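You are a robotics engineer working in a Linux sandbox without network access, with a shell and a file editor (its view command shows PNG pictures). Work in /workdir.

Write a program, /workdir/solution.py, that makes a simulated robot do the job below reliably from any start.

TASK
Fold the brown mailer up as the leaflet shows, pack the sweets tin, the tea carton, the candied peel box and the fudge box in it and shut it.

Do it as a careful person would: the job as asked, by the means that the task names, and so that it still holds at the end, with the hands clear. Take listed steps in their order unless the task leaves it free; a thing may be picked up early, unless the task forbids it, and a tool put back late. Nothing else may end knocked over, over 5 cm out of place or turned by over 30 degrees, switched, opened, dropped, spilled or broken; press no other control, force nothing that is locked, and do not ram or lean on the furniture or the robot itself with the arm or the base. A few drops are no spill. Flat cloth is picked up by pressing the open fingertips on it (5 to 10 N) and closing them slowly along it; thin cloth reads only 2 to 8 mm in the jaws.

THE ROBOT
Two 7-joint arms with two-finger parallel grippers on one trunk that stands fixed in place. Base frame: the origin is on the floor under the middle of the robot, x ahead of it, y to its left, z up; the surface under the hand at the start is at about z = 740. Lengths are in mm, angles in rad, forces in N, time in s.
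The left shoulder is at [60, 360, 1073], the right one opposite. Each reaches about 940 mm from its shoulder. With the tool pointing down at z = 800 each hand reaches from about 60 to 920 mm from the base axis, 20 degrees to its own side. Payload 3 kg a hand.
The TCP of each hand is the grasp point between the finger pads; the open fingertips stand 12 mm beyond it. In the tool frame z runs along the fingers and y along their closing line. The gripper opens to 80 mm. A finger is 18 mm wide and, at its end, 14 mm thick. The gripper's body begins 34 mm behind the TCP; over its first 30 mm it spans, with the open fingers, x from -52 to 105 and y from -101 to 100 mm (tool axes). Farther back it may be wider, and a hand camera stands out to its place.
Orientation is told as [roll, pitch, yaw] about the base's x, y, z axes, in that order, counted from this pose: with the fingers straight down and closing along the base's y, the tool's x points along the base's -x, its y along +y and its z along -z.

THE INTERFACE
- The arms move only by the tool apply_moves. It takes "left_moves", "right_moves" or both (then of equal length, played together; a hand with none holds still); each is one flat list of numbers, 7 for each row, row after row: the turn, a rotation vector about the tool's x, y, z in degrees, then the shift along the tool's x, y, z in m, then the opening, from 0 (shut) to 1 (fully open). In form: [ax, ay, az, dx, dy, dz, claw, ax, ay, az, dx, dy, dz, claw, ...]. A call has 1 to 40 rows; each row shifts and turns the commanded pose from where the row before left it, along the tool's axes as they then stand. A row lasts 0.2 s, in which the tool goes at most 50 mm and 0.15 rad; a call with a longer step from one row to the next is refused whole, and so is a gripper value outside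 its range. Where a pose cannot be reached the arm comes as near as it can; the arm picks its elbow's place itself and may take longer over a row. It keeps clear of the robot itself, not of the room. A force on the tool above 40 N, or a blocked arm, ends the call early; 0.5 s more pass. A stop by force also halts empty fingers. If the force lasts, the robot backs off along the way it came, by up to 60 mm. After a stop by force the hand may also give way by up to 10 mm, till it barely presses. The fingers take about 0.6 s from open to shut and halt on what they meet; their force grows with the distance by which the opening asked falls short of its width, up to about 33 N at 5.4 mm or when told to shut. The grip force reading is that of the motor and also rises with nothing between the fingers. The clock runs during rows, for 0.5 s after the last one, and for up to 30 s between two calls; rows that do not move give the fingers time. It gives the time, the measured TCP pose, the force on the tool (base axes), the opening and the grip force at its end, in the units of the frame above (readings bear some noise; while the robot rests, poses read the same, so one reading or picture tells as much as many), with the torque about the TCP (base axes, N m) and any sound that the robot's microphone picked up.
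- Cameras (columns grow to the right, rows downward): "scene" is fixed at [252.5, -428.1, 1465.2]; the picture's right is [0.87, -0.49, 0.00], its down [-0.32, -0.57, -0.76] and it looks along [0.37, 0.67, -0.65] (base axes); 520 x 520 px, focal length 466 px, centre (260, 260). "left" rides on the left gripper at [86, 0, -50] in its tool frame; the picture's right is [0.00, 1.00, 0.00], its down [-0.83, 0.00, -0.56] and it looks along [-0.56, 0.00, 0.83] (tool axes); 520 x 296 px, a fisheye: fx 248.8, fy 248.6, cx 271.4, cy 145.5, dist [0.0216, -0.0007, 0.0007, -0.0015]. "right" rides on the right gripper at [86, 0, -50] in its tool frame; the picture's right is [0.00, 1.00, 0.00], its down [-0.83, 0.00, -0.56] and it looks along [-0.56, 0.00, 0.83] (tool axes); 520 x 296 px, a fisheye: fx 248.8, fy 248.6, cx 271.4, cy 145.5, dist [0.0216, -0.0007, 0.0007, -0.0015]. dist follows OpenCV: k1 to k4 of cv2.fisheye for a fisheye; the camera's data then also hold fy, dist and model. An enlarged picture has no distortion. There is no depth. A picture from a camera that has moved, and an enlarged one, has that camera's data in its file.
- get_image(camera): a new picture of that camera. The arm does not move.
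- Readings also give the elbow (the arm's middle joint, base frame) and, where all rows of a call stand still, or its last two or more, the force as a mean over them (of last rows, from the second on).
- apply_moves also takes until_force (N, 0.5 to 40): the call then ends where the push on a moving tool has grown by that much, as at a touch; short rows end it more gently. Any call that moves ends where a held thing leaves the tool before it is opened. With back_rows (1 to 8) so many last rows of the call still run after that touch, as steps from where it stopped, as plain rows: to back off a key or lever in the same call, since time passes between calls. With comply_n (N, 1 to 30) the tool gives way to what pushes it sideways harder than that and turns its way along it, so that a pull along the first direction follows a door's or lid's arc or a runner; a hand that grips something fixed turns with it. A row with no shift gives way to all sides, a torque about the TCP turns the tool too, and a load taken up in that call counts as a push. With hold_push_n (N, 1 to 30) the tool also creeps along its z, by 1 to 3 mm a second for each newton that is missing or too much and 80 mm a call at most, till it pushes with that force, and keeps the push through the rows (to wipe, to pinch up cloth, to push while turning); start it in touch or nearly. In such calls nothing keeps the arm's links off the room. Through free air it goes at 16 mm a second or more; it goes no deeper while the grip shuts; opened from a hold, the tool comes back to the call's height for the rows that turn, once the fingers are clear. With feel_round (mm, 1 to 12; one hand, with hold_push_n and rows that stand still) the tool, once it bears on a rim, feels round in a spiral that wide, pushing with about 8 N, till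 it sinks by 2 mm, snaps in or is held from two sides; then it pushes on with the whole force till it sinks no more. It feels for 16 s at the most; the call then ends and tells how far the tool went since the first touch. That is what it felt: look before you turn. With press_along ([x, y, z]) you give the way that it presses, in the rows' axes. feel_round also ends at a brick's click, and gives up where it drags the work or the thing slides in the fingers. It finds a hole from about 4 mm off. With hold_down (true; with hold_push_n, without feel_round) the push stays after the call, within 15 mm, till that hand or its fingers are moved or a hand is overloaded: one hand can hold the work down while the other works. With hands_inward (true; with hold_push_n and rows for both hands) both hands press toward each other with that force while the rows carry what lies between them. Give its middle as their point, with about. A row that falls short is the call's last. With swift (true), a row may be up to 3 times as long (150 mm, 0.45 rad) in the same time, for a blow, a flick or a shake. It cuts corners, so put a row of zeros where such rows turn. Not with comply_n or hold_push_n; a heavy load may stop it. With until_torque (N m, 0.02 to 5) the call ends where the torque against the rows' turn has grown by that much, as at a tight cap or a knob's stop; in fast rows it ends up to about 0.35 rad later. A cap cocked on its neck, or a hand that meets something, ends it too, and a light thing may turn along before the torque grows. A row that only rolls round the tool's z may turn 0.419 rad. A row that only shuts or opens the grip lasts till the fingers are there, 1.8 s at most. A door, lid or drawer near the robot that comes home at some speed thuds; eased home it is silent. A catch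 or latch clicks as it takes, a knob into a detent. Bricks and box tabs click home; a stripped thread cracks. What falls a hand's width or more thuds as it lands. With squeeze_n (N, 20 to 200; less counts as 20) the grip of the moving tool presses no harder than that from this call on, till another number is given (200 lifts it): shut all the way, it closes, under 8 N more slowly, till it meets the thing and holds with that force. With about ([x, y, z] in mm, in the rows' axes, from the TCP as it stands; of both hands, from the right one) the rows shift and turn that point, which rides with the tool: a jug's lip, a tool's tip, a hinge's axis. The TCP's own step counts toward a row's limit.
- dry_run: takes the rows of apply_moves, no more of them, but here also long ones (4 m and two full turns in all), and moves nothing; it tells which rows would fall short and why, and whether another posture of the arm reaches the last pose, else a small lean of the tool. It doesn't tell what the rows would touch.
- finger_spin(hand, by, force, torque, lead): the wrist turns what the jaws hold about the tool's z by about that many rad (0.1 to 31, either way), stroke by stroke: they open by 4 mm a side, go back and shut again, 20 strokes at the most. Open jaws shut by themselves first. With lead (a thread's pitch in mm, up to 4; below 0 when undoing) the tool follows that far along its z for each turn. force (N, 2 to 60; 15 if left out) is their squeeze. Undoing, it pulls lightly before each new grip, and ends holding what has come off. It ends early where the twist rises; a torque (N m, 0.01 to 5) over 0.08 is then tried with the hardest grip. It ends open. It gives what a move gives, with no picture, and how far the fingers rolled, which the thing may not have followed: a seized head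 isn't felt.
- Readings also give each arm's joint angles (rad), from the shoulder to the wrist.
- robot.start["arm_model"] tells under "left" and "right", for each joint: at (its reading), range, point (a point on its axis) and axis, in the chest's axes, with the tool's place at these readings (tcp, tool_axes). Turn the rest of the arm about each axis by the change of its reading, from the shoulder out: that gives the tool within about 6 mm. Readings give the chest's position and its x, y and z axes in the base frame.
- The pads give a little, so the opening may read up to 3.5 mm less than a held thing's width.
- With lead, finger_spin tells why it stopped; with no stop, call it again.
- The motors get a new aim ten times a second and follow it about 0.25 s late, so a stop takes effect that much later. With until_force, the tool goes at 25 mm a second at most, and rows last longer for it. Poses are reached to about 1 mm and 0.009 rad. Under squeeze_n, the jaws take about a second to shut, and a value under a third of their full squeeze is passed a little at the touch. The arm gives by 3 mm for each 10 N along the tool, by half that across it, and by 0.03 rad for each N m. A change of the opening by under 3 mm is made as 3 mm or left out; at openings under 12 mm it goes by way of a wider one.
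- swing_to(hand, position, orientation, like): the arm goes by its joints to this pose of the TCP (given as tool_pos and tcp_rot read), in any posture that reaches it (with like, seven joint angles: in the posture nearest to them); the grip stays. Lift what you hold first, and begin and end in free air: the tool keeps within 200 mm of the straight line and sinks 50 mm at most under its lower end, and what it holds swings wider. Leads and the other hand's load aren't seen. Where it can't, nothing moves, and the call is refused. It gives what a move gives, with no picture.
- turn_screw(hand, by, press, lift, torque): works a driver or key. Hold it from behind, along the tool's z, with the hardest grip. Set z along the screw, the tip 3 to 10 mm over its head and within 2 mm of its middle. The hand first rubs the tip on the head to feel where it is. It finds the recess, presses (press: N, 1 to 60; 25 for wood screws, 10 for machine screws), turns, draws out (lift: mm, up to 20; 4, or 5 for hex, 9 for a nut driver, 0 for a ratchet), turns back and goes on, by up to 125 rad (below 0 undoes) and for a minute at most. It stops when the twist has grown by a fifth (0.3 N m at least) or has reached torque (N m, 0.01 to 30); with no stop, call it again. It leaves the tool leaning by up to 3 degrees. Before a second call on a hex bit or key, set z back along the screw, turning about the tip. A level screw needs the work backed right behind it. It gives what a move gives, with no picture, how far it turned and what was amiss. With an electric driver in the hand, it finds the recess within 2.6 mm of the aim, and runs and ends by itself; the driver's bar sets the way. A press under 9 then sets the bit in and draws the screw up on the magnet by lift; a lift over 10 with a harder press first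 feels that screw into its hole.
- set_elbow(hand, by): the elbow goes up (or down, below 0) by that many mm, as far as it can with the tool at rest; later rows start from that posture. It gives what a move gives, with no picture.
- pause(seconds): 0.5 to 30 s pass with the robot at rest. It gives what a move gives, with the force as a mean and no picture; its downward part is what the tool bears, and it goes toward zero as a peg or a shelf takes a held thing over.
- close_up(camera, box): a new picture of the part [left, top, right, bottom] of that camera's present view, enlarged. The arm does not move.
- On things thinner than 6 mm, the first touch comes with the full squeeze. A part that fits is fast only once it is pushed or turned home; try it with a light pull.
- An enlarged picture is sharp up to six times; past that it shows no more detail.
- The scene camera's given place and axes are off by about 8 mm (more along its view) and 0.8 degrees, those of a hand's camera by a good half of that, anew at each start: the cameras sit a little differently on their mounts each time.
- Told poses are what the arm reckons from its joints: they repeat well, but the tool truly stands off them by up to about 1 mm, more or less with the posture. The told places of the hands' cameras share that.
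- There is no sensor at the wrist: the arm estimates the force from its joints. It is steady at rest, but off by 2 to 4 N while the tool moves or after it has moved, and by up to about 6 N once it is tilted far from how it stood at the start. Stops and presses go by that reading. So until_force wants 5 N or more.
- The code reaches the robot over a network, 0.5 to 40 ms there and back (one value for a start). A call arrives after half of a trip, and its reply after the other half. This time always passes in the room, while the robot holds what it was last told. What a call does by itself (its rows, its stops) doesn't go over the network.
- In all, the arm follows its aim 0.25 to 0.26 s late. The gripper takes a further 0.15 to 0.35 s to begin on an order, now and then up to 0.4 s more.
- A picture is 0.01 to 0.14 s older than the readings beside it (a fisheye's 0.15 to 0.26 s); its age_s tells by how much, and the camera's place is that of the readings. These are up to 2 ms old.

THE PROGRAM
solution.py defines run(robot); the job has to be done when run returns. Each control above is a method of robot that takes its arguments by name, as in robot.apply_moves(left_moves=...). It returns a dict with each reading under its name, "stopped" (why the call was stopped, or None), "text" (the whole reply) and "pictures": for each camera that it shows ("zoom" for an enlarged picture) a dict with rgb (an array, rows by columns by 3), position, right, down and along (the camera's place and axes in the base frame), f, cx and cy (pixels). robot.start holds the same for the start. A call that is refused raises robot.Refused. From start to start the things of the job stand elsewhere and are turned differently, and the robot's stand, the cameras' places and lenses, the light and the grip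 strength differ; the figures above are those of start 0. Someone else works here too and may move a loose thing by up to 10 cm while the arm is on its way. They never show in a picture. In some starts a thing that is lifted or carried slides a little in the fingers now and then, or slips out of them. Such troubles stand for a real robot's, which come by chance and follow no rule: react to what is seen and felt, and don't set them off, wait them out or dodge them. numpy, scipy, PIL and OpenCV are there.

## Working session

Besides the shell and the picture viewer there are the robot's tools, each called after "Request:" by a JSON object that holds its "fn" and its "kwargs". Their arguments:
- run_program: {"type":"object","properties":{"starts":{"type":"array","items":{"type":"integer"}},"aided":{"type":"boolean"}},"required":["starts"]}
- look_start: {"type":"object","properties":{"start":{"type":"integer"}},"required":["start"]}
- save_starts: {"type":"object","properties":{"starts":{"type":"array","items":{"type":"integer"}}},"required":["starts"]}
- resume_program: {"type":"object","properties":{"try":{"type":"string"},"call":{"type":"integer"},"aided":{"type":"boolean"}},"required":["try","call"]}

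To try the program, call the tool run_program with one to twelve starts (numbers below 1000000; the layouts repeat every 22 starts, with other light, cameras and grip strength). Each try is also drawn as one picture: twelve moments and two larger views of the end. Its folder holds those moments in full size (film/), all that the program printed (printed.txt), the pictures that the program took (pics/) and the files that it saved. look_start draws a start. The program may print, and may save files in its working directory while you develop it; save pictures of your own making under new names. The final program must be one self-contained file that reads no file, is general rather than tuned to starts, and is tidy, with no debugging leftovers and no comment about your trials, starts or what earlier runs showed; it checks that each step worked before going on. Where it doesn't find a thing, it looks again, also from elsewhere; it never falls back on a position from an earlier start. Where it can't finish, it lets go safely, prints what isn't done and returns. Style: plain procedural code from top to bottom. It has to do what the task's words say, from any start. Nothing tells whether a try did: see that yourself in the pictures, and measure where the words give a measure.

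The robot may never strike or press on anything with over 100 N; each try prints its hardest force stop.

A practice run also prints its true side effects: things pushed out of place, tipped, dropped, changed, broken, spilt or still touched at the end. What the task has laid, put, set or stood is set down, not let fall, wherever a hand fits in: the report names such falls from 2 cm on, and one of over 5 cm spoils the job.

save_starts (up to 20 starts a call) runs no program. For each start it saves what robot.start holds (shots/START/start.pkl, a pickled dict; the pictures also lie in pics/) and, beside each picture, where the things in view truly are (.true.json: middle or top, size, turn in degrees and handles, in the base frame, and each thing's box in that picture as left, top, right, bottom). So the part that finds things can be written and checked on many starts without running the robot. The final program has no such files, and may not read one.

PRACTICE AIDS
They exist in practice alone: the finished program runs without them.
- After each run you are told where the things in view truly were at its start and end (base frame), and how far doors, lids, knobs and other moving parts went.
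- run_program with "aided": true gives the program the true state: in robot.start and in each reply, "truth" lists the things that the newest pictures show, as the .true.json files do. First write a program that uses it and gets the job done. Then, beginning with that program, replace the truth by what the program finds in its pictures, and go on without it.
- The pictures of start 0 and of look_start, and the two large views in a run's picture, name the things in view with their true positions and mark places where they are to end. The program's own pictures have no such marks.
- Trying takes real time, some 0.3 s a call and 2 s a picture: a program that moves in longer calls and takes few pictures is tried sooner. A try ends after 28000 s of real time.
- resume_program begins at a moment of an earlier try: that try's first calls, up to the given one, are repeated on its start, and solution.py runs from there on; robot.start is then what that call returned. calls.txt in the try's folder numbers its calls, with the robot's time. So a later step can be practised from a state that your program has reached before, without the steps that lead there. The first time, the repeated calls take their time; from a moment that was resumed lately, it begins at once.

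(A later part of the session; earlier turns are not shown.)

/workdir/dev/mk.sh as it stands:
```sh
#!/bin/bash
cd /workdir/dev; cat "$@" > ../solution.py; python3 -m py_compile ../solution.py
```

Request:
{"fn": "run_program", "kwargs": {"starts": [12,16,13,7], "aided": true}}

```text
start 12: the program ran to its end; ended at 833 s after 503 calls; force stops 0; side effects: gift fudge on the floor; gift fudge was dropped, not set down; fudge box was let fall 71 cm into its place; picture: runs/088_start12/film.png
truly, at the start (base frame, mm): brown mailer middle [552.0, -346.0, 741.0], turned -137.0 degrees; sweets tin middle [700.0, -66.0, 750.0], turned 157.0 degrees; brown mailer inside top [555.0, -349.0, 743.0], turned -137.0 degrees; tea carton middle [766.0, 4.0, 750.0], turned -50.0 degrees; candied peel box middle [863.0, -293.0, 749.0], turned 97.0 degrees; fudge box middle [846.0, -113.0, 750.0], turned -148.0 degrees; brown mailer right back ear middle [527.0, -490.0, 741.0], turned to 0.0 degrees (shut 90.0, open 0.0); brown mailer right outer wall middle [460.0, -431.0, 741.0], turned to -0.0 degrees (shut 90.0, open 0.0); brown mailer right wall top middle [435.0, -454.0, 741.0], turned to 0.0 degrees (shut 90.0, open 0.0); brown mailer right inner wall middle [410.0, -477.0, 741.0], turned to 0.0 degrees (shut 90.0, open 0.0); brown mailer right lid wing middle [597.0, -550.0, 741.0], turned to 0.0 degrees (shut 90.0, open 0.0); brown mailer back wall middle [614.0, -413.0, 741.0], turned to -0.0 degrees (shut 90.0, open 0.0); brown mailer right front ear middle [406.0, -359.0, 741.0], turned to -0.0 degrees (shut 90.0, open 0.0); brown mailer left front ear middle [577.0, -202.0, 741.0], turned to -0.0 degrees (shut 90.0, open 0.0); holder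 side middle [305.0, -567.0, 766.0], turned -135.0 degrees; brown mailer lid middle [674.0, -478.0, 741.0], turned to -0.0 degrees (shut 90.0, open 0.0)
truly, at the end (base frame, mm): brown mailer middle [562.0, -261.0, 741.0], turned -63.0 degrees; sweets tin middle [579.0, -287.0, 753.0], turned -152.0 degrees; brown mailer inside top [565.0, -259.0, 743.0], turned -63.0 degrees; tea carton middle [707.0, -62.0, 750.0], turned -50.0 degrees; candied peel box middle [547.0, -230.0, 752.0], turned 29.0 degrees; fudge box middle [630.0, -18.0, 10.0], turned 177.0 degrees; brown mailer left wall top middle [521.0, -181.0, 805.0], turned to 79.7 degrees (shut 90.0, open 0.0); brown mailer left outer wall middle [519.0, -178.0, 773.0], turned to 89.6 degrees (shut 90.0, open 0.0); brown mailer left inner wall middle [522.0, -184.0, 775.0], turned to 99.5 degrees (shut 90.0, open 0.0); brown mailer lid middle [610.0, -237.0, 862.0], turned to 3.2 degrees (shut 90.0, open 0.0); brown mailer back wall middle [614.0, -235.0, 773.0], turned to 91.0 degrees (shut 90.0, open 0.0); brown mailer tuck flap middle [617.0, -233.0, 944.0], turned to -30.8 degrees (shut 90.0, open 0.0); brown mailer front wall middle [509.0, -288.0, 773.0], turned to 89.4 degrees (shut 90.0, open 0.0); brown mailer right lid wing middle [658.0, -330.0, 862.0], turned to 0.1 degrees (shut 90.0, open 0.0); brown mailer right wall top middle [603.0, -341.0, 805.0], turned to 78.8 degrees (shut 90.0, open 0.0); brown mailer right inner wall middle [601.0, -338.0, 775.0], turned to 100.4 degrees (shut 90.0, open 0.0)
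truly, parts that move: brown mailer right back ear turns from 90 (shut) to 0 (open) degrees: 0 at the start, -4.6 to 134.4 on the way, 89.5 at the end; brown mailer right outer wall turns from 90 (shut) to 0 (open) degrees: -0 at the start, -0 to 90.4 on the way, 89.7 at the end; brown mailer right wall top turns from 90 (shut) to 0 (open) degrees: 0 at the start, -0.3 to 98.2 on the way, 78.8 at the end; brown mailer right inner wall turns from 90 (shut) to 0 (open) degrees: 0 at the start, 0 to 106.3 on the way, 100.4 at the end; brown mailer right lid wing turns from 90 (shut) to 0 (open) degrees: 0 at the start, 0 to 0.2 on the way, 0.1 at the end; brown mailer back wall turns from 90 (shut) to 0 (open) degrees: -0 at the start, -0 to 137.7 on the way, 91 at the end; brown mailer right front ear turns from 90 (shut) to 0 (open) degrees: -0 at the start, -31.7 to 156.6 on the way, 89.5 at the end; brown mailer left front ear turns from 90 (shut) to 0 (open) degrees: -0 at the start, -31.7 to 143.6 on the way, 89.5 at the end
s no clear way to its next place.
While drawing back: the right hand fell short by 60 mm.
While drawing back: the right hand fell short by 60 mm.
While going to look: the left hand fell short by 82 mm.
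While packing the tea carton: the right hand has no clear way to its next place.
While drawing back: the right hand fell short by 60 mm.
While drawing back: the right hand fell short by 60 mm.
While going to look: the left hand fell short by 82 mm.
While packing the tea carton: the right hand has no clear way to its next place.
While drawing back: the right hand fell short by 60 mm.
While drawing back: the right hand fell short by 60 mm.
While going to look: the left hand fell short by 82 mm.
While packing the tea carton: the right hand has no clear way to its next place.
While drawing back: the right hand fell short by 60 mm.
While drawing back: the right hand fell short by 60 mm.
While going to look: the left hand fell short by 82 mm.
While packing the tea carton: the right hand has no clear way to its next place.
While drawing back: the right hand fell short by 60 mm.
While drawing back: the right hand fell short by 60 mm.
While going to look: the left hand fell short by 82 mm.
While packing the tea carton: the right hand has no clear way to its next place.
While drawing back: the right hand fell short by 60 mm.
While drawing back: the right hand fell short by 60 mm.
While going to look: the left hand fell short by 83 mm.
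While packing the tea carton: the right hand has no clear way to its next place.
While drawing back: the right hand fell short by 60 mm.
While drawing back: the right hand fell short by 60 mm.
While going to look: the left hand fell short by 82 mm.
While packing the tea carton: the right hand has no clear way to its next place.
While drawing back: the right hand fell short by 60 mm.
While drawing back: the right hand fell short by 60 mm.
While going to look: the left hand fell short by 82 mm.
While packing the fudge box: the right hand fell short by 197 mm.
While drawing back: the right hand fell short by 35 mm.
While drawing back: the right hand fell short by 60 mm.
While going to look: the left hand fell short by 83 mm.
While going to look: the right hand has no clear way to its next place.
[498] q0.53 [ 579. -252.  -63.] c2  | off -0.6,19.3,0.1 t!-31
Stopped, as not all of the goods are packed. Not done: packing the goods, folding the left wing, folding the right wing, folding the tuck, shutting the lid.
real 1943 cpu 105 clock 833.3

start 16: the program ran to its end; ended at 83 s after 52 calls; force stops 0; side effects: none; picture: runs/088_start16/film.png
truly, at the start (base frame, mm): brown mailer middle [589.0, -349.0, 741.0], turned -165.0 degrees; sweets tin middle [840.0, -138.0, 750.0], turned -135.0 degrees; brown mailer inside top [590.0, -353.0, 743.0], turned -165.0 degrees; tea carton middle [869.0, -42.0, 750.0], turned 133.0 degrees; candied peel box middle [749.0, -11.0, 749.0], turned -108.0 degrees; fudge box middle [843.0, -251.0, 750.0], turned 144.0 degrees; brown mailer right outer wall middle [468.0, -381.0, 741.0], turned to -0.0 degrees (shut 90.0, open 0.0); brown mailer back wall middle [612.0, -437.0, 741.0], turned to -0.0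 degrees (shut 90.0, open 0.0); brown mailer right back ear middle [499.0, -465.0, 741.0], turned to 0.0 degrees (shut 90.0, open 0.0); brown mailer right wall top middle [434.0, -390.0, 741.0], turned to 0.0 degrees (shut 90.0, open 0.0); brown mailer front wall middle [566.0, -262.0, 741.0], turned to 0.0 degrees (shut 90.0, open 0.0); brown mailer right front ear middle [454.0, -293.0, 741.0], turned to -0.0 degrees (shut 90.0, open 0.0); brown mailer right inner wall middle [401.0, -399.0, 741.0], turned to 0.0 degrees (shut 90.0, open 0.0); brown mailer lid middle [634.0, -523.0, 741.0], turned to -0.0 degrees (shut 90.0, open 0.0); brown mailer right lid wing middle [533.0, -550.0, 741.0], turned to 0.0 degrees (shut 90.0, open 0.0); brown mailer left outer wall middle [710.0, -318.0, 741.0], turned to -0.0 degrees (shut 90.0, open 0.0)
truly, at the end (base frame, mm): brown mailer middle [572.0, -305.0, 742.0], turned -152.0 degrees; sweets tin middle [840.0, -138.0, 750.0], turned -135.0 degrees; brown mailer inside top [574.0, -308.0, 743.0], turned -152.0 degrees; tea carton middle [869.0, -42.0, 750.0], turned 133.0 degrees; candied peel box middle [749.0, -11.0, 749.0], turned -108.0 degrees; fudge box middle [843.0, -251.0, 750.0], turned 144.0 degrees; brown mailer right front ear middle [428.0, -282.0, 742.0], turned to -0.0 degrees (shut 90.0, open 0.0); brown mailer right wall top middle [432.0, -381.0, 742.0], turned to 0.3 degrees (shut 90.0, open 0.0); brown mailer right outer wall middle [462.0, -364.0, 742.0], turned to 0.0 degrees (shut 90.0, open 0.0); brown mailer right inner wall middle [402.0, -397.0, 742.0], turned to 0.3 degrees (shut 90.0, open 0.0); brown mailer front wall middle [529.0, -225.0, 742.0], turned to 0.0 degrees (shut 90.0,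 open 0.0); brown mailer right back ear middle [513.0, -438.0, 742.0], turned to 0.0 degrees (shut 90.0, open 0.0); holder side middle [276.0, -467.0, 766.0], turned -135.0 degrees; holder side middle [308.0, -499.0, 766.0], turned -135.0 degrees; holder side middle [341.0, -532.0, 766.0], turned -135.0 degrees; brown mailer back wall middle [616.0, -384.0, 742.0], turned to -0.0 degrees (shut 90.0, open 0.0)
truly, parts that move: brown mailer right outer wall turns from 90 (shut) to 0 (open) degrees: -0 at the start, -0 to -0 on the way, 0 at the end; brown mailer back wall turns from 90 (shut) to 0 (open) degrees: -0 at the start, -0 to -0 on the way, -0 at the end; brown mailer right back ear turns from 90 (shut) to 0 (open) degrees: 0 at the start, 0 to 0 on the way, 0 at the end; brown mailer right wall top turns from 90 (shut) to 0 (open) degrees: 0 at the start, 0 to 0.3 on the way, 0.3 at the end; brown mailer front wall turns from 90 (shut) to 0 (open) degrees: 0 at the start, 0 to 0 on the way, 0 at the end; brown mailer right front ear turns from 90 (shut) to 0 (open) degrees: -0 at the start, -0 to 1.3 on the way, -0 at the end; brown mailer right inner wall turns from 90 (shut) to 0 (open) degrees: 0 at the start, 0 to 0.3 on the way, 0.3 at the end; brown mailer lid turns from 90 (shut) to 0 (open) degrees: -0 at the start, -0 to -0 on the way, -0 at the end
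[11] survey (589.9,-348.2,-165.1)   | off -1.0,-0.5,-0.1 {'swe': (841, -138, 43), 'tea': (869, -40, -46), 'can': (749, -10, 72), 'fud': (825, -252, 58)}
--0@11 While going to look: the left hand has no clear way to its next place.
[31] q0.39 [ 577. -324. -158.]   | off 2.1,-1.2,-0.0
While going to look: the left hand has no clear way to its next place.
[50] q0.51 [ 571. -304. -151.]   | off 0.5,-0.9,0.8
Stopped, as the fingers cannot get at the blank. Not done: raising the front wall, breaking the back crease, raising the back wall, folding the left ears in, folding the right ears in, rolling the left side wall over, rolling the right side wall over, packing the goods, folding the left wing, folding the right wing, folding the tuck, shutting the lid.
real 179 cpu 19 clock 82.6

start 13: the program ran to its end; ended at 668 s after 384 calls; force stops 0; side effects: linen napkin was pushed out of place; picture: runs/088_start13/film.png
truly, at the start (base frame, mm): brown mailer middle [443.0, 171.0, 741.0], turned -153.0 degrees; sweets tin middle [317.0, 517.0, 750.0], turned -66.0 degrees; brown mailer inside top [445.0, 168.0, 743.0], turned -153.0 degrees; tea carton middle [555.0, 521.0, 750.0], turned 147.0 degrees; candied peel box middle [560.0, 403.0, 749.0], turned 128.0 degrees; fudge box middle [401.0, 422.0, 750.0], turned -80.0 degrees; brown mailer back wall middle [484.0, 90.0, 742.0], turned to 0.3 degrees (shut 90.0, open 0.0); brown mailer lid middle [524.0, 11.0, 743.0], turned to 1.0 degrees (shut 90.0, open 0.0); brown mailer left back ear middle [587.0, 144.0, 742.0], turned to 0.0 degrees (shut 90.0, open 0.0); brown mailer left lid wing middle [618.0, 58.0, 743.0], turned to -0.0 degrees (shut 90.0, open 0.0); brown mailer left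 outer wall middle [554.0, 228.0, 742.0], turned to 0.3 degrees (shut 90.0, open 0.0); brown mailer tuck flap middle [563.0, -65.0, 745.0], turned to 0.2 degrees (shut 90.0, open 0.0); brown mailer right lid wing middle [430.0, -37.0, 743.0], turned to -0.0 degrees (shut 90.0, open 0.0); brown mailer right back ear middle [380.0, 39.0, 742.0], turned to -0.0 degrees (shut 90.0, open 0.0); brown mailer left wall top middle [585.0, 244.0, 742.0], turned to 0.0 degrees (shut 90.0, open 0.0); brown mailer right outer wall middle [331.0, 115.0, 742.0], turned to 0.4 degrees (shut 90.0, open 0.0)
truly, at the end (base frame, mm): brown mailer middle [390.0, 160.0, 741.0], turned -144.0 degrees; sweets tin middle [317.0, 517.0, 750.0], turned -66.0 degrees; brown mailer inside top [393.0, 156.0, 743.0], turned -144.0 degrees; tea carton middle [555.0, 521.0, 750.0], turned 147.0 degrees; candied peel box middle [560.0, 403.0, 749.0], turned 128.0 degrees; fudge box middle [460.0, 439.0, 750.0], turned -49.0 degrees; brown mailer right lid wing middle [354.0, 30.0, 860.0], turned to -0.0 degrees (shut 90.0, open 0.0); brown mailer tuck flap middle [449.0, 77.0, 943.0], turned to -0.4 degrees (shut 90.0, open 0.0); brown mailer lid middle [439.0, 91.0, 859.0], turned to 1.3 degrees (shut 90.0, open 0.0); brown mailer right back ear middle [335.0, 70.0, 777.0], turned to 74.6 degrees (shut 90.0, open 0.0); brown mailer right inner wall middle [233.0, 47.0, 752.0], turned to 0.7 degrees (shut 90.0, open 0.0); brown mailer right front ear middle [293.0, 133.0, 773.0], turned to 80.5 degrees (shut 90.0, open 0.0); brown mailer right wall top middle [260.0, 67.0, 748.0], turned to 0.9 degrees (shut 90.0, open 0.0); brown mailer back wall middle [429.0, 106.0, 772.0], turned to 77.2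 degrees (shut 90.0, open 0.0); brown mailer right outer wall middle [289.0, 87.0, 744.0], turned to 5.4 degrees (shut 90.0, open 0.0); holder side middle [321.0, -185.0, 766.0], turned -90.0 degrees
truly, parts that move: brown mailer back wall turns from 90 (shut) to 0 (open) degrees: 0.3 at the start, -0.1 to 137.9 on the way, 77.2 at the end; brown mailer lid turns from 90 (shut) to 0 (open) degrees: 1 at the start, -0.5 to 10.2 on the way, 1.3 at the end; brown mailer left back ear turns from 90 (shut) to 0 (open) degrees: 0 at the start, -4.9 to 135 on the way, 77 at the end; brown mailer left lid wing turns from 90 (shut) to 0 (open) degrees: -0 at the start, -0 to 0.8 on the way, 0.6 at the end; brown mailer left outer wall turns from 90 (shut) to 0 (open) degrees: 0.3 at the start, 0 to 90.4 on the way, 17.1 at the end; brown mailer tuck flap turns from 90 (shut) to 0 (open) degrees: 0.2 at the start, -1.2 to 3 on the way, -0.4 at the end; brown mailer right lid wing turns from 90 (shut) to 0 (open) degrees: -0 at the start, -0 to -0 on the way, -0 at the end; brown mailer right back ear turns from 90 (shut) to 0 (open) degrees: -0 at the start, -4.9 to 131.8 on the way, 74.6 at the end
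[11] survey (441.8,171.4,-153.1)   | off 0.9,-0.9,-0.1 {'swe': (317, 515, 114), 'tea': (554, 519, 147), 'can': (558, 401, 127), 'fud': (401, 420, 99)}
--0@11 [32] q0.67 [ 365.  158. -123.]   | off 0.2,-0.8,-0.3
[53] q0.62 [313. 187. -90.]   | off 0.6,-0.3,-0.2
[80] q0.70 86    | off 0.4,-0.3,0.1
--1@80 [96] q0.70 [314. 227. -82.]   | off 0.3,-0.6,-0.1
[118] q0.68 18    | off 1.3,-2.5,-0.1 tilt 18
--2@118    STOP 137 swing_to stopped (left hand): the arm was blocked; the commanded pose is now the measured one
While going to look: stopped (left hand): the arm was blocked.
[141] q0.74 78    | off 0.3,-0.4,0.3
--3@141 [159] q0.73 [ 432.  148. -121.]   | off -0.1,-0.1,0.3
[185] q0.75 79 87    | off 0.4,-0.5,-0.5
--4@185 [201] q0.73 [378. 145. -91.]   | off -0.4,-0.4,0.4
[228] q0.73 75 84    | off 0.5,-0.9,-0.2
--5@228 [244] q0.70 [ 418.  166. -138.]   | off -0.4,-0.5,-0.2
While rolling the left side wall over: the left fingers stand 15.8 mm apart.
[280] q0.49 49    | off 1.1,0.3,-0.2 l!1 liw!55 lwt!52
While rolling the left side wall over: the left fingers stand 5.1 mm apart.
[316] q0.52 26    | off -0.9,0.4,-0.2 liw!41 lwt!58
While rolling the left side wall over: the left fingers stand 5.1 mm apart.
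[352] q0.60 20    | off 0.3,0.6,0.3 liw!41 lwt!58
   STOP 370 apply_moves stopped in row 4 (left hand): the arm was blocked; the commanded pose is now the measured 
While rolling the left side wall over: stopped in row 4 (left hand): the arm was blocked.
   STOP 371 apply_moves stopped in row 2 (left hand): the arm was blocked; the commanded pose is now the measured 
While drawing back: stopped in row 2 (left hand): the arm was blocked.
[383] q0.59 18    | off -0.2,0.8,-0.3 liw!41
Stopped, as rolling the left side wall over did not work. Not done: rolling the left side wall over, rolling the right side wall over, packing the goods, folding the left wing, folding the right wing, folding the tuck, shutting the lid.
real 1965 cpu 97 clock 667.5

start 7: the program ran to its end; ended at 749 s after 432 calls; force stops 0; side effects: none; picture: runs/088_start7/film.png
truly, at the start (base frame, mm): brown mailer middle [670.0, 107.0, 741.0], turned 20.0 degrees; sweets tin middle [487.0, 434.0, 750.0], turned 136.0 degrees; brown mailer inside top [668.0, 111.0, 743.0], turned 20.0 degrees; tea carton middle [794.0, 498.0, 750.0], turned 18.0 degrees; candied peel box middle [626.0, 461.0, 749.0], turned -33.0 degrees; fudge box middle [758.0, 399.0, 750.0], turned -88.0 degrees; brown mailer left inner wall middle [487.0, 40.0, 741.0], turned to 0.0 degrees (shut 90.0, open 0.0); brown mailer tuck flap middle [578.0, 355.0, 741.0], turned to -0.0 degrees (shut 90.0, open 0.0); brown mailer left wall top middle [520.0, 52.0, 741.0], turned to 0.0 degrees (shut 90.0, open 0.0); brown mailer left lid wing middle [508.0, 239.0, 741.0], turned to 0.0 degrees (shut 90.0, open 0.0); brown mailer left outer wall middle [552.0, 64.0, 741.0], turned to -0.0 degrees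 (shut 90.0, open 0.0); brown mailer left front ear middle [592.0, -17.0, 741.0], turned to -0.0 degrees (shut 90.0, open 0.0); brown mailer left back ear middle [530.0, 150.0, 741.0], turned to 0.0 degrees (shut 90.0, open 0.0); brown mailer lid middle [607.0, 275.0, 741.0], turned to -0.0 degrees (shut 90.0, open 0.0); brown mailer front wall middle [701.0, 23.0, 741.0], turned to 0.0 degrees (shut 90.0, open 0.0); holder side middle [475.0, -235.0, 766.0], turned -90.0 degrees
truly, at the end (base frame, mm): brown mailer middle [518.0, -9.0, 741.0], turned -89.0 degrees; holder side middle [475.0, -235.0, 766.0], turned -90.0 degrees; holder side middle [521.0, -235.0, 766.0], turned -90.0 degrees; brown mailer left wall top middle [517.0, 81.0, 805.0], turned to 79.7 degrees (shut 90.0, open 0.0); brown mailer right wall top middle [519.0, -99.0, 805.0], turned to 79.6 degrees (shut 90.0, open 0.0); holder side middle [567.0, -235.0, 766.0], turned -90.0 degrees; brown mailer left front ear middle [484.0, 80.0, 772.0], turned to 89.5 degrees (shut 90.0, open 0.0); brown mailer left outer wall middle [517.0, 84.0, 773.0], turned to 89.6 degrees (shut 90.0, open 0.0); brown mailer right outer wall middle [519.0, -103.0, 773.0], turned to 89.6 degrees (shut 90.0, open 0.0); brown mailer left inner wall middle [517.0, 77.0, 775.0], turned to 99.6 degrees (shut 90.0, open 0.0); brown mailer left lid wing middle [517.0, 71.0, 779.0], turned to 95.6 degrees (shut 90.0, open 0.0); brown mailer right lid wing middle [520.0, -90.0, 779.0], turned to 93.8 degrees (shut 90.0, open 0.0); brown mailer right inner wall middle [519.0, -96.0, 775.0], turned to 99.6 degrees (shut 90.0, open 0.0); brown mailer lid middle [518.0, -9.0, 802.0], turned to 90.8 degrees (shut 90.0, open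 0.0); brown mailer front wall middle [459.0, -10.0, 773.0], turned to 89.2 degrees (shut 90.0, open 0.0); brown mailer tuck flap middle [462.0, -10.0, 772.0], turned to 88.8 degrees (shut 90.0, open 0.0)
truly, parts that move: brown mailer left inner wall turns from 90 (shut) to 0 (open) degrees: 0 at the start, 0 to 110.2 on the way, 99.6 at the end; brown mailer tuck flap turns from 90 (shut) to 0 (open) degrees: -0 at the start, -0.8 to 114.2 on the way, 88.8 at the end; brown mailer left wall top turns from 90 (shut) to 0 (open) degrees: 0 at the start, -0.2 to 98.1 on the way, 79.7 at the end; brown mailer left lid wing turns from 90 (shut) to 0 (open) degrees: 0 at the start, -0.8 to 166.1 on the way, 95.6 at the end; brown mailer left outer wall turns from 90 (shut) to 0 (open) degrees: -0 at the start, -0 to 90.4 on the way, 89.6 at the end; brown mailer left front ear turns from 90 (shut) to 0 (open) degrees: -0 at the start, -34.8 to 155.4 on the way, 89.5 at the end; brown mailer left back ear turns from 90 (shut) to 0 (open) degrees: 0 at the start, -4.7 to 135.7 on the way, 89.5 at the end; brown mailer lid turns from 90 (shut) to 0 (open) degrees: -0 at the start, -2.2 to 90.8 on the way, 90.8 at the end
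[11] survey (670.9,104.1,20.1)   | off -0.1,-3.0,0.1 {'swe': (491, 432, 136), 'tea': (797, 496, 19), 'can': (629, 458, 147), 'fud': (759, 396, 94)}
--0@11 [32] q0.79 [607.  89. -14.]   | off 1.9,-2.5,-0.1
[53] q0.65 [511. 127. -90.]   | off 1.3,0.1,-0.5
[79] q0.63 86    | off 1.5,-0.0,-0.1
--1@79 [101] q0.61 20    | off 1.2,-2.2,-0.1 tilt 18
--2@101 [124] q0.65 78    | off 3.2,1.2,-0.2
--3@124 [150] q0.54 76 87    | off 2.9,0.9,-0.2
--4@150 [175] q0.56 77 81    | off 3.6,1.5,0.1
--5@175 [210] q0.70 90  c2  | off 3.3,0.9,0.1
--6@210 [240] q0.65 81  c2  | off 2.5,3.7,0.3 row!90
--7@240 --8@324 [341] q0.64 [516. -11. -90.]   | off 2.3,1.5,-0.2 row!90
[366] q0.56 99    | off 1.7,3.0,-0.2
--9@366 [391] q0.55 91    | off 2.2,3.6,0.1
--10@391 [410] q0.60 53    | off 1.4,1.9,0.1
--11@410 [432] q0.53 86    | off 1.9,1.2,-0.3 row!90
The mailer is folded, packed and shut.
real 1859 cpu 78 clock 749.3
```

```bash
cd /workdir; ls; wc -l src/*.py; cat mk.sh; ls runs | tail -12
```

```text
__pycache__
dev
mk.sh
pics
runs
shots
solution.py
src
start0
  249 src/a_head.py
  277 src/b_arms.py
  242 src/c_see.py
  141 src/d_room.py
  400 src/e_strokes.py
  248 src/f_plan.py
   83 src/g_look.py
  216 src/h_pack.py
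   45 src/y_main.py
 1901 total
#!/bin/bash
cd /workdir; cat src/[a-y]_*.py > solution.py; for f in "$@"; do cat dev/$f.py >> solution.py; done; python3 -m py_compile solution.py
083_start3
084_start3
085_start1
085_start12
085_start4
085_start7
086_start7
087_start7
088_start12
088_start13
088_start16
088_start7
```

```bash
cd /workdir; cat src/a_head.py src/b_arms.py
```

```text
"""Folds the brown mailer as its leaflet shows, packs the four goods in it and shuts it.

Lengths are in mm and angles in degrees, but for the arms' joints (rad). The mailer's frame has its origin
on the table under the middle of its base, x toward its right side wall, y toward its lid and z up.
"""
from collections import namedtuple
from itertools import product
from types import SimpleNamespace

import cv2
import numpy as np
from scipy import ndimage
from scipy.spatial import cKDTree
from scipy.spatial.transform import Rotation

TABLE = 740.0
HANDS = ('left', 'right')
CAMERAS = ('left', 'right', 'scene')
OTHER = {'left': 'right', 'right': 'left'}
SIDE = {'left': -1, 'right': 1}
DOWN = np.diag([-1.0, 1.0, -1.0])

# Length, width and height of each of the goods, and its colour as log(red / green), log(blue / green).
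GOODS = {
    'sweets tin': ((70, 46, 20), (0.12, -1.1)),
    'tea carton': ((76, 46, 20), (-0.40, -0.55)),
    'candied peel box': ((76, 44, 19), (0.42, -0.50)),
    'fudge box': ((72, 44, 20), (-0.27, 0.30)),
}
TABLE_HUE = np.array([-0.045, 0.03])
CARD_HUE = np.array([0.16, -0.255])
# The map of the table: its ranges along the table's x and y, and the size of a cell.
MAP = (-300, 800), (-700, 900), 4

# The flat blank. Each panel has a parent, a point and the axis of its crease, and an outline.
PANELS = {
    'base': (None, (0, 0), (0, 0), [(-93, -59), (93, -59), (93, 59), (-93, 59)]),
    'front wall': ('base', (0, -59), (-1, 0), [(-90, -120.5), (90, -120.5), (90, -59), (-90, -59)]),
    'back wall': ('base', (0, 59), (1, 0), [(-90, 59), (90, 59), (90, 122), (-90, 122)]),
    'lid': ('back wall', (0, 122), (1, 0), [(-82, 122), (82, 122), (82, 237), (-82, 237)]),
    'tuck': ('lid', (0, 237), (1, 0), [(-77.5, 237), (77.5, 237), (77.5, 272), (71, 288), (55, 294),
                                       (-55, 294), (-71, 288), (-77.5, 272)]),
}
RIGHT_PANELS = {
    'front ear': ('front wall', 90, [(90, -118.5), (118, -116.5), (143.5, -103), (143.5, -65), (140, -61.5),
                                     (90, -61.5)]),
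    'back ear': ('back wall', 90, [(90, 61.5), (140, 61.5), (143.5, 65), (143.5, 104), (118, 117.5), (90, 120)]),
    'outer wall': ('base', 93, [(93, -60.5), (156, -60.5), (156, 60.5), (93, 60.5)]),
    'wall top': ('outer wall', 156, [(156, -58), (163, -58), (163, 58), (156, 58)]),
    'inner wall': ('wall top', 163, [(163, -56), (222, -53), (222, 53), (163, 56)]),
    'wing': ('lid', 82, [(82, 124), (93, 142), (102, 152), (114, 162), (135.5, 174), (135.5, 212), (82, 231)]),
}
PANELS.update({
    f'{hand} {name}': (f'{hand} {parent}' if parent in RIGHT_PANELS else parent, (side * x, 0), (0, -side),
                       [(side * u, v) for u, v in outline][::side])
    for hand, side in SIDE.items() for name, (parent, x, outline) in RIGHT_PANELS.items()})

# Where a shut finger fits into the corners of the blank's right side, with the way out; and the pairs that enclose it.
CORNERS = {'front': ((153.7, -75.7), -45), 'back': ((153.7, 75.7), 45), 'tuck': ((87.7, 252.2), 45)}
CORNER_PAIRS = [('front', 'back'), ('back', 'front'), ('front', 'tuck'), ('tuck', 'front')]
# What the opening reads with one layer of card in the fingers, and with a side wall that is rolled over.
CARD, DOUBLE_WALL = (1.2, 5.5), (7, 15)

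Pose = namedtuple('Pose', 'T gap')
# A stroke may end with a pause or with a check of the opening. It may be left out once the tabs have clicked, and it
# may feel for the table, so that the later ones pass just over it.
Stroke = namedtuple('Stroke', 'paths step pause holds till_click feels', defaults=(0, None, False, False))
# A step names its creases, each with the least, the usual and the greatest angle at which it then rests.
Step = namedtuple('Step', 'name strokes hands creases')
S = SimpleNamespace()


class Trouble(Exception):
    """A step did not go as it should."""


class Slip(Trouble):
    """What a hand held has left its fingers."""


# ---------------------------------------------------------------- geometry

def cs(angle):
    return np.cos(np.radians(angle)), np.sin(np.radians(angle))


def turn(axis, angle):
    """Rotation matrix about a unit axis."""
    c, s = cs(angle)
    x, y, z = axis
    cross = np.array([[0, -z, y], [z, 0, -x], [-y, x, 0]])
    return np.eye(3) + s * cross + (1 - c) * cross @ cross


def rx(angle):
    return turn((1, 0, 0), angle)


def ry(angle):
    return turn((0, 1, 0), angle)


def rz(angle):
    return turn((0, 0, 1), angle)


def frame(rotation, origin):
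    T = np.eye(4)
    T[:3, :3], T[:3, 3] = rotation, origin
    return T


def flat(x, y, yaw):
    """A frame that lies on the table."""
    return frame(rz(yaw), (x, y, TABLE))


def heading(T):
    return np.degrees(np.arctan2(T[1, 0], T[0, 0]))


def pivot(point, rotation):
    point = np.array(point, float)
    return frame(rotation, point - rotation @ point)


def carry(T, points):
    return np.asarray(points, float) @ T[:3, :3].T + T[:3, 3]


def seen_from(T, points):
    return (np.asarray(points, float) - T[:3, 3]) @ T[:3, :3]


def unit(vectors):
    return vectors / (np.linalg.norm(vectors, axis=-1, keepdims=True) + 1e-9)


def wrap(angle, period=360):
    return (angle + period / 2) % period - period / 2


def blend(A, B, t):
    spin = Rotation.from_matrix(A[:3, :3].T @ B[:3, :3]).as_rotvec()
    return frame(A[:3, :3] @ Rotation.from_rotvec(spin * t).as_matrix(), A[:3, 3] * (1 - t) + B[:3, 3] * t)


def steps_between(A, B, step, spin):
    angle = np.arccos(np.clip((np.trace(A[:3, :3].T @ B[:3, :3]) - 1) / 2, -1, 1))
    return max(1, int(np.ceil(max(np.linalg.norm(A[:3, 3] - B[:3, 3]) / step, angle / spin) - 1e-3)))


def slab(outline, half):
    """A flat piece: points along its outline with their tangents, and the half planes of its hull."""
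    corners = np.array(outline, float)
    points, tangents = [], []
    for a, b in zip(corners, np.roll(corners, -1, 0)):
        n = max(1, int(np.linalg.norm(b - a) / 5))
        points += [[*(a + (b - a) * (i + 0.5) / n), half] for i in range(n)]
        tangents += [[*unit(b - a), 0]] * n
    hull = cv2.convexHull(corners.astype(np.float32))[:, 0].astype(float)
    normals = unit(np.roll(hull, -1, 0) - hull)[:, ::-1] * (1, -1)
    return SimpleNamespace(points=np.array(points), tangents=np.array(tangents), half=half, corners=corners,
                           normals=normals, limits=(normals * hull).sum(1))


SLABS = {name: slab(panel[3], 1.5) for name, panel in PANELS.items()}
SLABS.update({name: slab(np.array([(-1, -1), (1, -1), (1, 1), (-1, 1)]) * size[:2] / 2, size[2] / 2)
              for name, (size, _) in GOODS.items()})


def tilt(state):
    """While the back crease is only a little bent, the lid stays on the table and the base tips up instead."""
    angle = state.get('back wall', 0)
    return pivot((0, 59, 1.5), rx(-angle * (angle < 25)))


def pieces(state):
    """The frames of a thing's flat pieces. A state holds its name, its place and its creases' angles."""
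    root = frame(rz(state['yaw']), (state['x'], state['y'], TABLE + state.get('z', 0)))
    if state['name'] in GOODS:
        return {state['name']: root}
    frames = {}
    for name, (parent, point, axis, _) in PANELS.items():
        frames[name] = frames[parent] if parent else root @ tilt(state)
        if state.get(name):
            frames[name] = frames[name] @ pivot((*point, 1.5), turn((*axis, 0), state[name]))
    return frames


def place(state=None):
    """The frame under a thing; the mailer's if none is named."""
    state = state or S.mailer
    return flat(state['x'], state['y'], state['yaw'])


def surface(state, spacing=14):
    """Points spread over a thing's flat pieces."""
    clouds = []
    for name, T in pieces(state).items():
        piece = SLABS[name]
        low, high = piece.corners.min(0), piece.corners.max(0)
        inner = np.mgrid[low[0]:high[0]:spacing, low[1]:high[1]:spacing].reshape(2, -1).T
        inner = inner[(inner @ piece.normals.T < piece.limits).all(1)]
        clouds.append(carry(T, np.vstack([piece.points[::2], np.c_[inner, np.full(len(inner), piece.half)]])))
    return np.vstack(clouds)


def tips(x, y, z, yaw=0, tx=0, ty=0, gap=0):
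    """A hand's pose by the middle between its fingertips, in the mailer's frame.

    At yaw 0 its camera is toward the front and the fingers close along x; tx leans it to the front, ty to the right.
    """
    R = rx(tx) @ ry(ty) @ rz(yaw + 90) @ DOWN
    return Pose(frame(R, np.array([x, y, z]) - 12 * R[:, 2]), gap)


def moved(T, pose):
    return Pose(T @ pose.T, pose.gap)


def shifted(pose, x=0, y=0, z=0):
    return moved(frame(np.eye(3), (x, y, z)), pose)


def backed(pose, distance):
    return Pose(pose.T @ frame(np.eye(3), (0, 0, -distance)), pose.gap)


def opened(pose, gap):
    return Pose(pose.T, gap)


def within(T):
    """Turns poses that are given in the frame T into poses in the mailer's frame."""
    return np.linalg.inv(place()) @ T


def dense(path, step=30, spin=0.12):
    poses = path[:1]
    for a, b in zip(path, path[1:]):
        poses += between(a, b, steps_between(a.T, b.T, step, spin))
    return poses


def between(a, b, count):
    return [Pose(blend(a.T, b.T, t), a.gap + (b.gap - a.gap) * t) for t in np.arange(1, count + 1) / count]


# ---------------------------------------------------------------- the arms

def load_arms(start):
    S.arms = {}
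    for hand in HANDS:
        arm = SimpleNamespace(**{key: np.array(value, float) for key, value in start['arm_model'][hand].items()})
        arm.axis = unit(arm.axis)
        arm.cross = np.cross(np.eye(3), arm.axis[:, None])
        arm.tool_axes = Rotation.from_matrix(arm.tool_axes.T).as_matrix()
        arm.point, arm.tcp = arm.point + start['chest position'], arm.tcp + start['chest position']
        S.arms[hand] = arm


def forward(hand, joints):
    """For rows of joint angles: the tool's axes and place, and each joint's point and axis."""
    arm = S.arms[hand]
    angles = (joints - arm.at)[..., None, None]
    turns = np.eye(3) + np.sin(angles) * arm.cross + (1 - np.cos(angles)) * (arm.cross @ arm.cross)
    R, t = np.tile(np.eye(3), (len(joints), 1, 1)), np.zeros((len(joints), 3))
    points, axes = np.zeros((2, len(joints), 7, 3))
    for i in range(7):
        points[:, i], axes[:, i] = R @ arm.point[i] + t, R @ arm.axis[i]
        R = R @ turns[:, i]
        t = points[:, i] - R @ arm.point[i]
    tcp = R @ arm.tcp + t
    slope = np.concatenate([np.cross(axes, tcp[:, None] - points) / 1000, axes], 2)
    return SimpleNamespace(R=R @ arm.tool_axes, tcp=tcp, points=points, axes=axes, slope=slope)


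def follow(hand, joints, T, rounds=3):
    """Takes postures to a nearby pose by the least change. Gives them with their shape and what error is left."""
    for _ in range(rounds):
        shape = forward(hand, joints)
        error = np.c_[(T[:3, 3] - shape.tcp) / 1000, 0.5 * np.cross(shape.R, T[:3, :3], axis=-2).sum(2)]
        normal = shape.slope.transpose(0, 2, 1) @ shape.slope + 1e-4 * np.eye(6)
        joints = joints + np.clip((shape.slope @ np.linalg.solve(normal, error[..., None]))[..., 0], -0.5, 0.5)
    return joints, shape, np.linalg.norm(error, axis=1)


def postures(hand, T):
    """The arm's elbow-up postures for one pose."""
    arm = S.arms[hand]
    bearing = np.arctan2(*(T[:2, 3] - arm.point[0, :2])[::-1])
    roll = wrap(SIDE[hand] * (bearing - np.arctan2(-T[1, 0], -T[0, 0])) + np.pi / 4, 2 * np.pi) - np.pi / 4
    joints = np.tile([SIDE[hand] * bearing, 0.5, 0, 2.1, 0, 0.8, roll], (2, 1))
    shape = forward(hand, joints)
    for pose in dense([Pose(frame(shape.R[0], shape.tcp[0]), 0), Pose(T, 0)], 50, 0.15):
        joints = follow(hand, joints, pose.T, 2)[0]
    low, high = arm.range.T
    found, way, going = [], np.outer((1, -1), np.eye(7)[0]), np.ones(2, bool)
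    for _ in range(28):
        joints, shape, error = follow(hand, joints, T)
        going &= shape.points[:, 3, 2] > 1100
        turned = wrap(joints - (low + high) / 2, 2 * np.pi) + (low + high) / 2
        found += list(turned[going & (error < 3e-3) & (np.minimum(turned - low, high - turned) > 0.03).all(1)])
        idle = np.linalg.svd(shape.slope)[0][..., -1]
        way = idle * np.sign((idle * way).sum(1, keepdims=True))
        joints = joints + 0.25 * way
    return np.array(found).reshape(-1, 7)


def hand_balls(R, tcp, gap):
    """Balls that cover a hand: their middles and radii."""
    balls = [(0, k * (gap / 2 + out), up, radius) for k in (-1, 1) for out, up, radius in ((7, 10, 10), (13, 32, 14))]
    balls += [(0, y, up, radius) for y in (-76, -38, 0, 38, 76) for up, radius in ((73, 28), (100, 31))]
    balls += [(89, 0, 78, 24), (58, 0, 110, 22), (-41, 0, 76, 20), (-36, 36, 146, 30), (-36, -36, 146, 30)]
    balls = np.array(balls + [(0, 0, up, 48) for up in (160, 205, 255)])
    local = balls[:, :3] * (1, 1, -1) + (0, 0, 12)
    return local @ np.swapaxes(R, -1, -2) + tcp[..., None, :], balls[:, 3]


def arm_balls(hand, shape):
    """Balls that cover an arm from the middle of its upper arm to its wrist."""
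    shoulder, elbow, wrist = (shape.points[:, i] for i in (1, 3, 5))
    along, bracket = unit(elbow - wrist), SIDE[hand] * shape.axes[:, 5]
    balls = [((shoulder + 2 * elbow) / 3, 70), (elbow + 45 * shape.axes[:, 3], 68), (elbow - 45 * shape.axes[:, 3], 68)]
    balls += [(wrist + up * along + out * bracket, radius) for up, out, radius in (
        (300, 0, 62), (220, 0, 60), (150, 65, 42), (80, 82, 38), (0, 70, 52), (0, 0, 54))]
    return np.stack([ball[0] for ball in balls], 1), np.array([ball[1] for ball in balls], float)


def whole_arm(hand, shape, gap):
    parts = arm_balls(hand, shape), hand_balls(shape.R, shape.tcp, gap)
    return np.concatenate([part[0] for part in parts], 1), np.concatenate([part[1] for part in parts])


def joints_now(hand):
    return np.array([S.reply[f'{hand}_joint angles']])


def arm_now(hand):
    middles, radii = whole_arm(hand, forward(hand, joints_now(hand)), S.gap[hand])
    return middles[0], radii


def on_map(distance, points):
    """A map's values under the given points."""
    cells = (seen_from(S.table, points)[..., :2] - (MAP[0][0], MAP[1][0])) / MAP[2] + 0.5
    return distance[tuple(np.moveaxis(np.clip(cells, 0, np.array(distance.shape) - 1).astype(int), -1, 0))]


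def room_gap(points, layers=None):
    """How far points are from the wall and from what stands on the table."""
    gap = np.full(points.shape[:-1], 300.0)
    for height, distance in (S.layers[name] for name in layers or S.layers):
        gap = np.minimum(gap, np.hypot(on_map(distance, points), np.maximum(0, points[..., 2] - TABLE - height)))
    return gap


def crowding(hand, mailer=None, company=True):
    """A function that tells for rows of balls how far they cut into the margin that all else should be given."""
    card = cKDTree(surface(mailer or S.mailer))
    others, other_radii = arm_now(OTHER[hand])

    def depth(middles, radii):
        gap = np.minimum(np.minimum(room_gap(middles), card.query(middles)[0]), middles[..., 2] - TABLE + 10)
        if company:
            apart = np.linalg.norm(middles[..., None, :] - others, axis=-1) - other_radii
            gap = np.minimum(gap, apart.min(-1) - 5)
        return np.maximum(0, 28 + radii - gap).max(-1)
    return depth


def strain(hand, joints, path, depth):
    """For each starting posture, the worst that a path in the base frame asks of the arm. Under 1 is easy."""
    low, high = S.arms[hand].range.T
    worst = np.zeros(len(joints))
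    for pose in path:
        before = joints
        joints, shape, error = follow(hand, joints, pose.T)
        elbow = shape.points[:, 3]
        inward = np.minimum(170 + SIDE[hand] * elbow[:, 1], 330 - np.hypot(elbow[:, 0], elbow[:, 1]))
        costs = (40 * (np.maximum(0, 0.3 - np.minimum(joints - low, high - joints)) ** 2).sum(1),
                 10 * np.maximum(0, np.abs(joints - before).max(1) - 0.2), 400 * np.maximum(0, error - 0.003),
                 10 * np.maximum(0, 0.75 - joints[:, 3]) ** 2,
                 (np.maximum(0, inward) / 70) ** 2, (np.maximum(0, 1130 - elbow[:, 2]) / 80) ** 2,
                 (np.maximum(0, -SIDE[hand] * elbow[:, 1] - 430) / 90) ** 2,
                 (depth(*arm_balls(hand, shape)) / 15) ** 2)
        worst = np.maximum(worst, sum(costs))
    return worst


def ranked_postures(hand, path, mailer=None, company=True):
    """The postures in which the arm can begin a path, each with its strain, the easiest first."""
    poses = dense([moved(place(mailer), pose) for pose in path])
    joints = postures(hand, poses[0].T)
    if not len(joints):
        return []
    costs = strain(hand, joints, poses, crowding(hand, mailer, company))
    return sorted(zip(costs, joints), key=lambda option: option[0])


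def ease(hand, path, mailer=None, company=True):
    options = ranked_postures(hand, path, mailer, company)
    return options[0][0] if options else np.inf


def measured(hand):
    R = Rotation.from_euler('xyz', S.reply[f'{hand}_tcp_rot']).as_matrix() @ DOWN
    return frame(R, S.reply[f'{hand}_tool_pos'])


def here(hand):
    """The pose that the hand was last told, in the mailer's frame."""
    return Pose(within(S.aim[hand]), S.gap[hand])


def wait(seconds):
    S.reply = S.robot.pause(seconds=seconds)


def row(a, b):
    change = np.linalg.inv(a.T) @ b.T
    spin = Rotation.from_matrix(change[:3, :3]).as_rotvec(degrees=True)
    return [float(v) for v in (*spin, *change[:3, 3] / 1000, np.clip(b.gap / 80, 0, 1))]


def move(paths, step=40, spin=0.14, touch=None):
    """Takes hands along their paths together, step mm a row. With touch (N), tells whether one met something."""
    poses = {hand: [Pose(S.aim[hand], S.gap[hand])] for hand in paths}
    for i in range(max(map(len, paths.values()))):
        goals = {hand: moved(place(), path[min(i, len(path) - 1)]) for hand, path in paths.items()}
        count = max(steps_between(poses[hand][-1].T, goals[hand].T, step, spin) for hand in paths)
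        for hand in paths:
            poses[hand] += between(poses[hand][-1], goals[hand], count)
    S.working = hand
    for first in range(0, len(poses[hand]) - 1, 40):
        part = {hand: poses[hand][first:first + 41] for hand in paths}
        rows = {f'{hand}_moves': sum(map(row, part[hand], part[hand][1:]), []) for hand in paths}
        S.reply = S.robot.apply_moves(**rows, **({'until_force': touch} if touch else {}))
        S.clicks += str(S.reply.get('heard')).count('click')
        for hand in paths:
            S.aim[hand], S.gap[hand] = part[hand][-1]
        if S.reply['stopped']:
            return halt(part)
        for hand in paths:
            short = np.linalg.norm(measured(hand)[:3, 3] - S.aim[hand][:3, 3])
            if short > 6 + 0.7 * np.linalg.norm(S.reply[f'{hand}_force']):
                S.aim[hand] = measured(hand)
                raise Trouble(f'the {hand} hand fell short by {short:.0f} mm')
    return False


def halt(poses):
    """Takes note of where a call was stopped. A touch that was asked for is no trouble."""
    why = S.reply['stopped']
    touched = 'as was asked' in why
    for hand in HANDS:
        S.aim[hand] = measured(hand)
        if hand in poses:
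            nearest = min(dense(poses[hand], 0.5), key=lambda p: np.linalg.norm((p.T - S.aim[hand])[:3, 3]))
            S.gap[hand] = nearest.gap
            if touched:
                S.aim[hand] = nearest.T
    if touched:
        return True
    raise (Slip if 'left the tool' in why else Trouble)(why.split(';')[0])


def grip(hand, gap=0):
    """Opens or shuts the fingers in place. Gives the opening that they reach."""
    move({hand: [opened(here(hand), gap)] * 2})
    return S.reply[f'{hand}_opening']


def climb(hand, joints, T, heights):
    """The postures that an arm takes as its tool goes straight up, and how far it can go."""
    steps = [joints]
    low, high = S.arms[hand].range.T
    for height in heights[1:]:
        joints, _, error = follow(hand, joints, frame(np.eye(3), (0, 0, height)) @ T)
        if error[0] > 0.004 or (np.minimum(joints - low, high - joints) < 0.05).any():
            break
        steps.append(joints)
    return np.vstack(steps)


def routes(hand, goal, T, gap, depth):
    """Ways from here to a posture: up, across by the joints and down. Each with its cost and its two heights."""
    heights = np.arange(0, 281, 40)
    ends = climb(hand, joints_now(hand), S.aim[hand], heights), climb(hand, goal[None], T, heights)
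    near = [depth(*whole_arm(hand, forward(hand, end), width)) for end, width in zip(ends, (S.gap[hand], gap))]
    allowed = max(near[0][0], near[1][0])
    for i in range(0, len(ends[0]), 2):
        for j in range(0, len(ends[1]), 2):
            across = np.linspace(ends[0][i], ends[1][j], 4 + int(np.abs(ends[0][i] - ends[1][j]).max() / 0.08))
            worst = depth(*whole_arm(hand, forward(hand, across), S.gap[hand]))
            lifts = max(near[0][:i + 1].max(), near[1][:j + 1].max())
            cost = (np.maximum(worst.max(), lifts - allowed) / 12) ** 2 + worst.mean() / 8
            yield cost + 0.02 * (i + j) + 0.04 * np.abs(across[-1] - across[0]).sum(), heights[i], heights[j], ends[1][j]


def stage(hand, path, company=True, limit=12):
    """Brings a hand to the beginning of a path, in the posture that suits the whole of it."""
    T, depth = place() @ path[0].T, crowding(hand)
    options = [(cost + route[0], *route[1:]) for cost, joints in ranked_postures(hand, path, None, company)[:6]
               if cost < limit for route in routes(hand, joints, T, path[0].gap, depth)]
    for cost, rise, drop, joints in sorted(options, key=lambda option: option[0])[:4]:
        if cost > limit + 8:
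            break
        if rise:
            move({hand: [shifted(here(hand), z=rise)]}, 48)
        top = frame(np.eye(3), (0, 0, drop)) @ T
        try:
            S.reply = S.robot.swing_to(hand=hand, position=top[:3, 3].tolist(), like=joints.tolist(),
                                       orientation=Rotation.from_matrix(top[:3, :3] @ DOWN).as_euler('xyz').tolist())
        except S.robot.Refused:
            continue
        S.aim[hand] = top
        if S.reply['stopped']:
            halt({})
        if drop or S.gap[hand] != path[0].gap:
            move({hand: [opened(here(hand), path[0].gap), path[0]]}, 48)
        return
    raise Trouble(f'the {hand} hand has no clear way to its next place')
```

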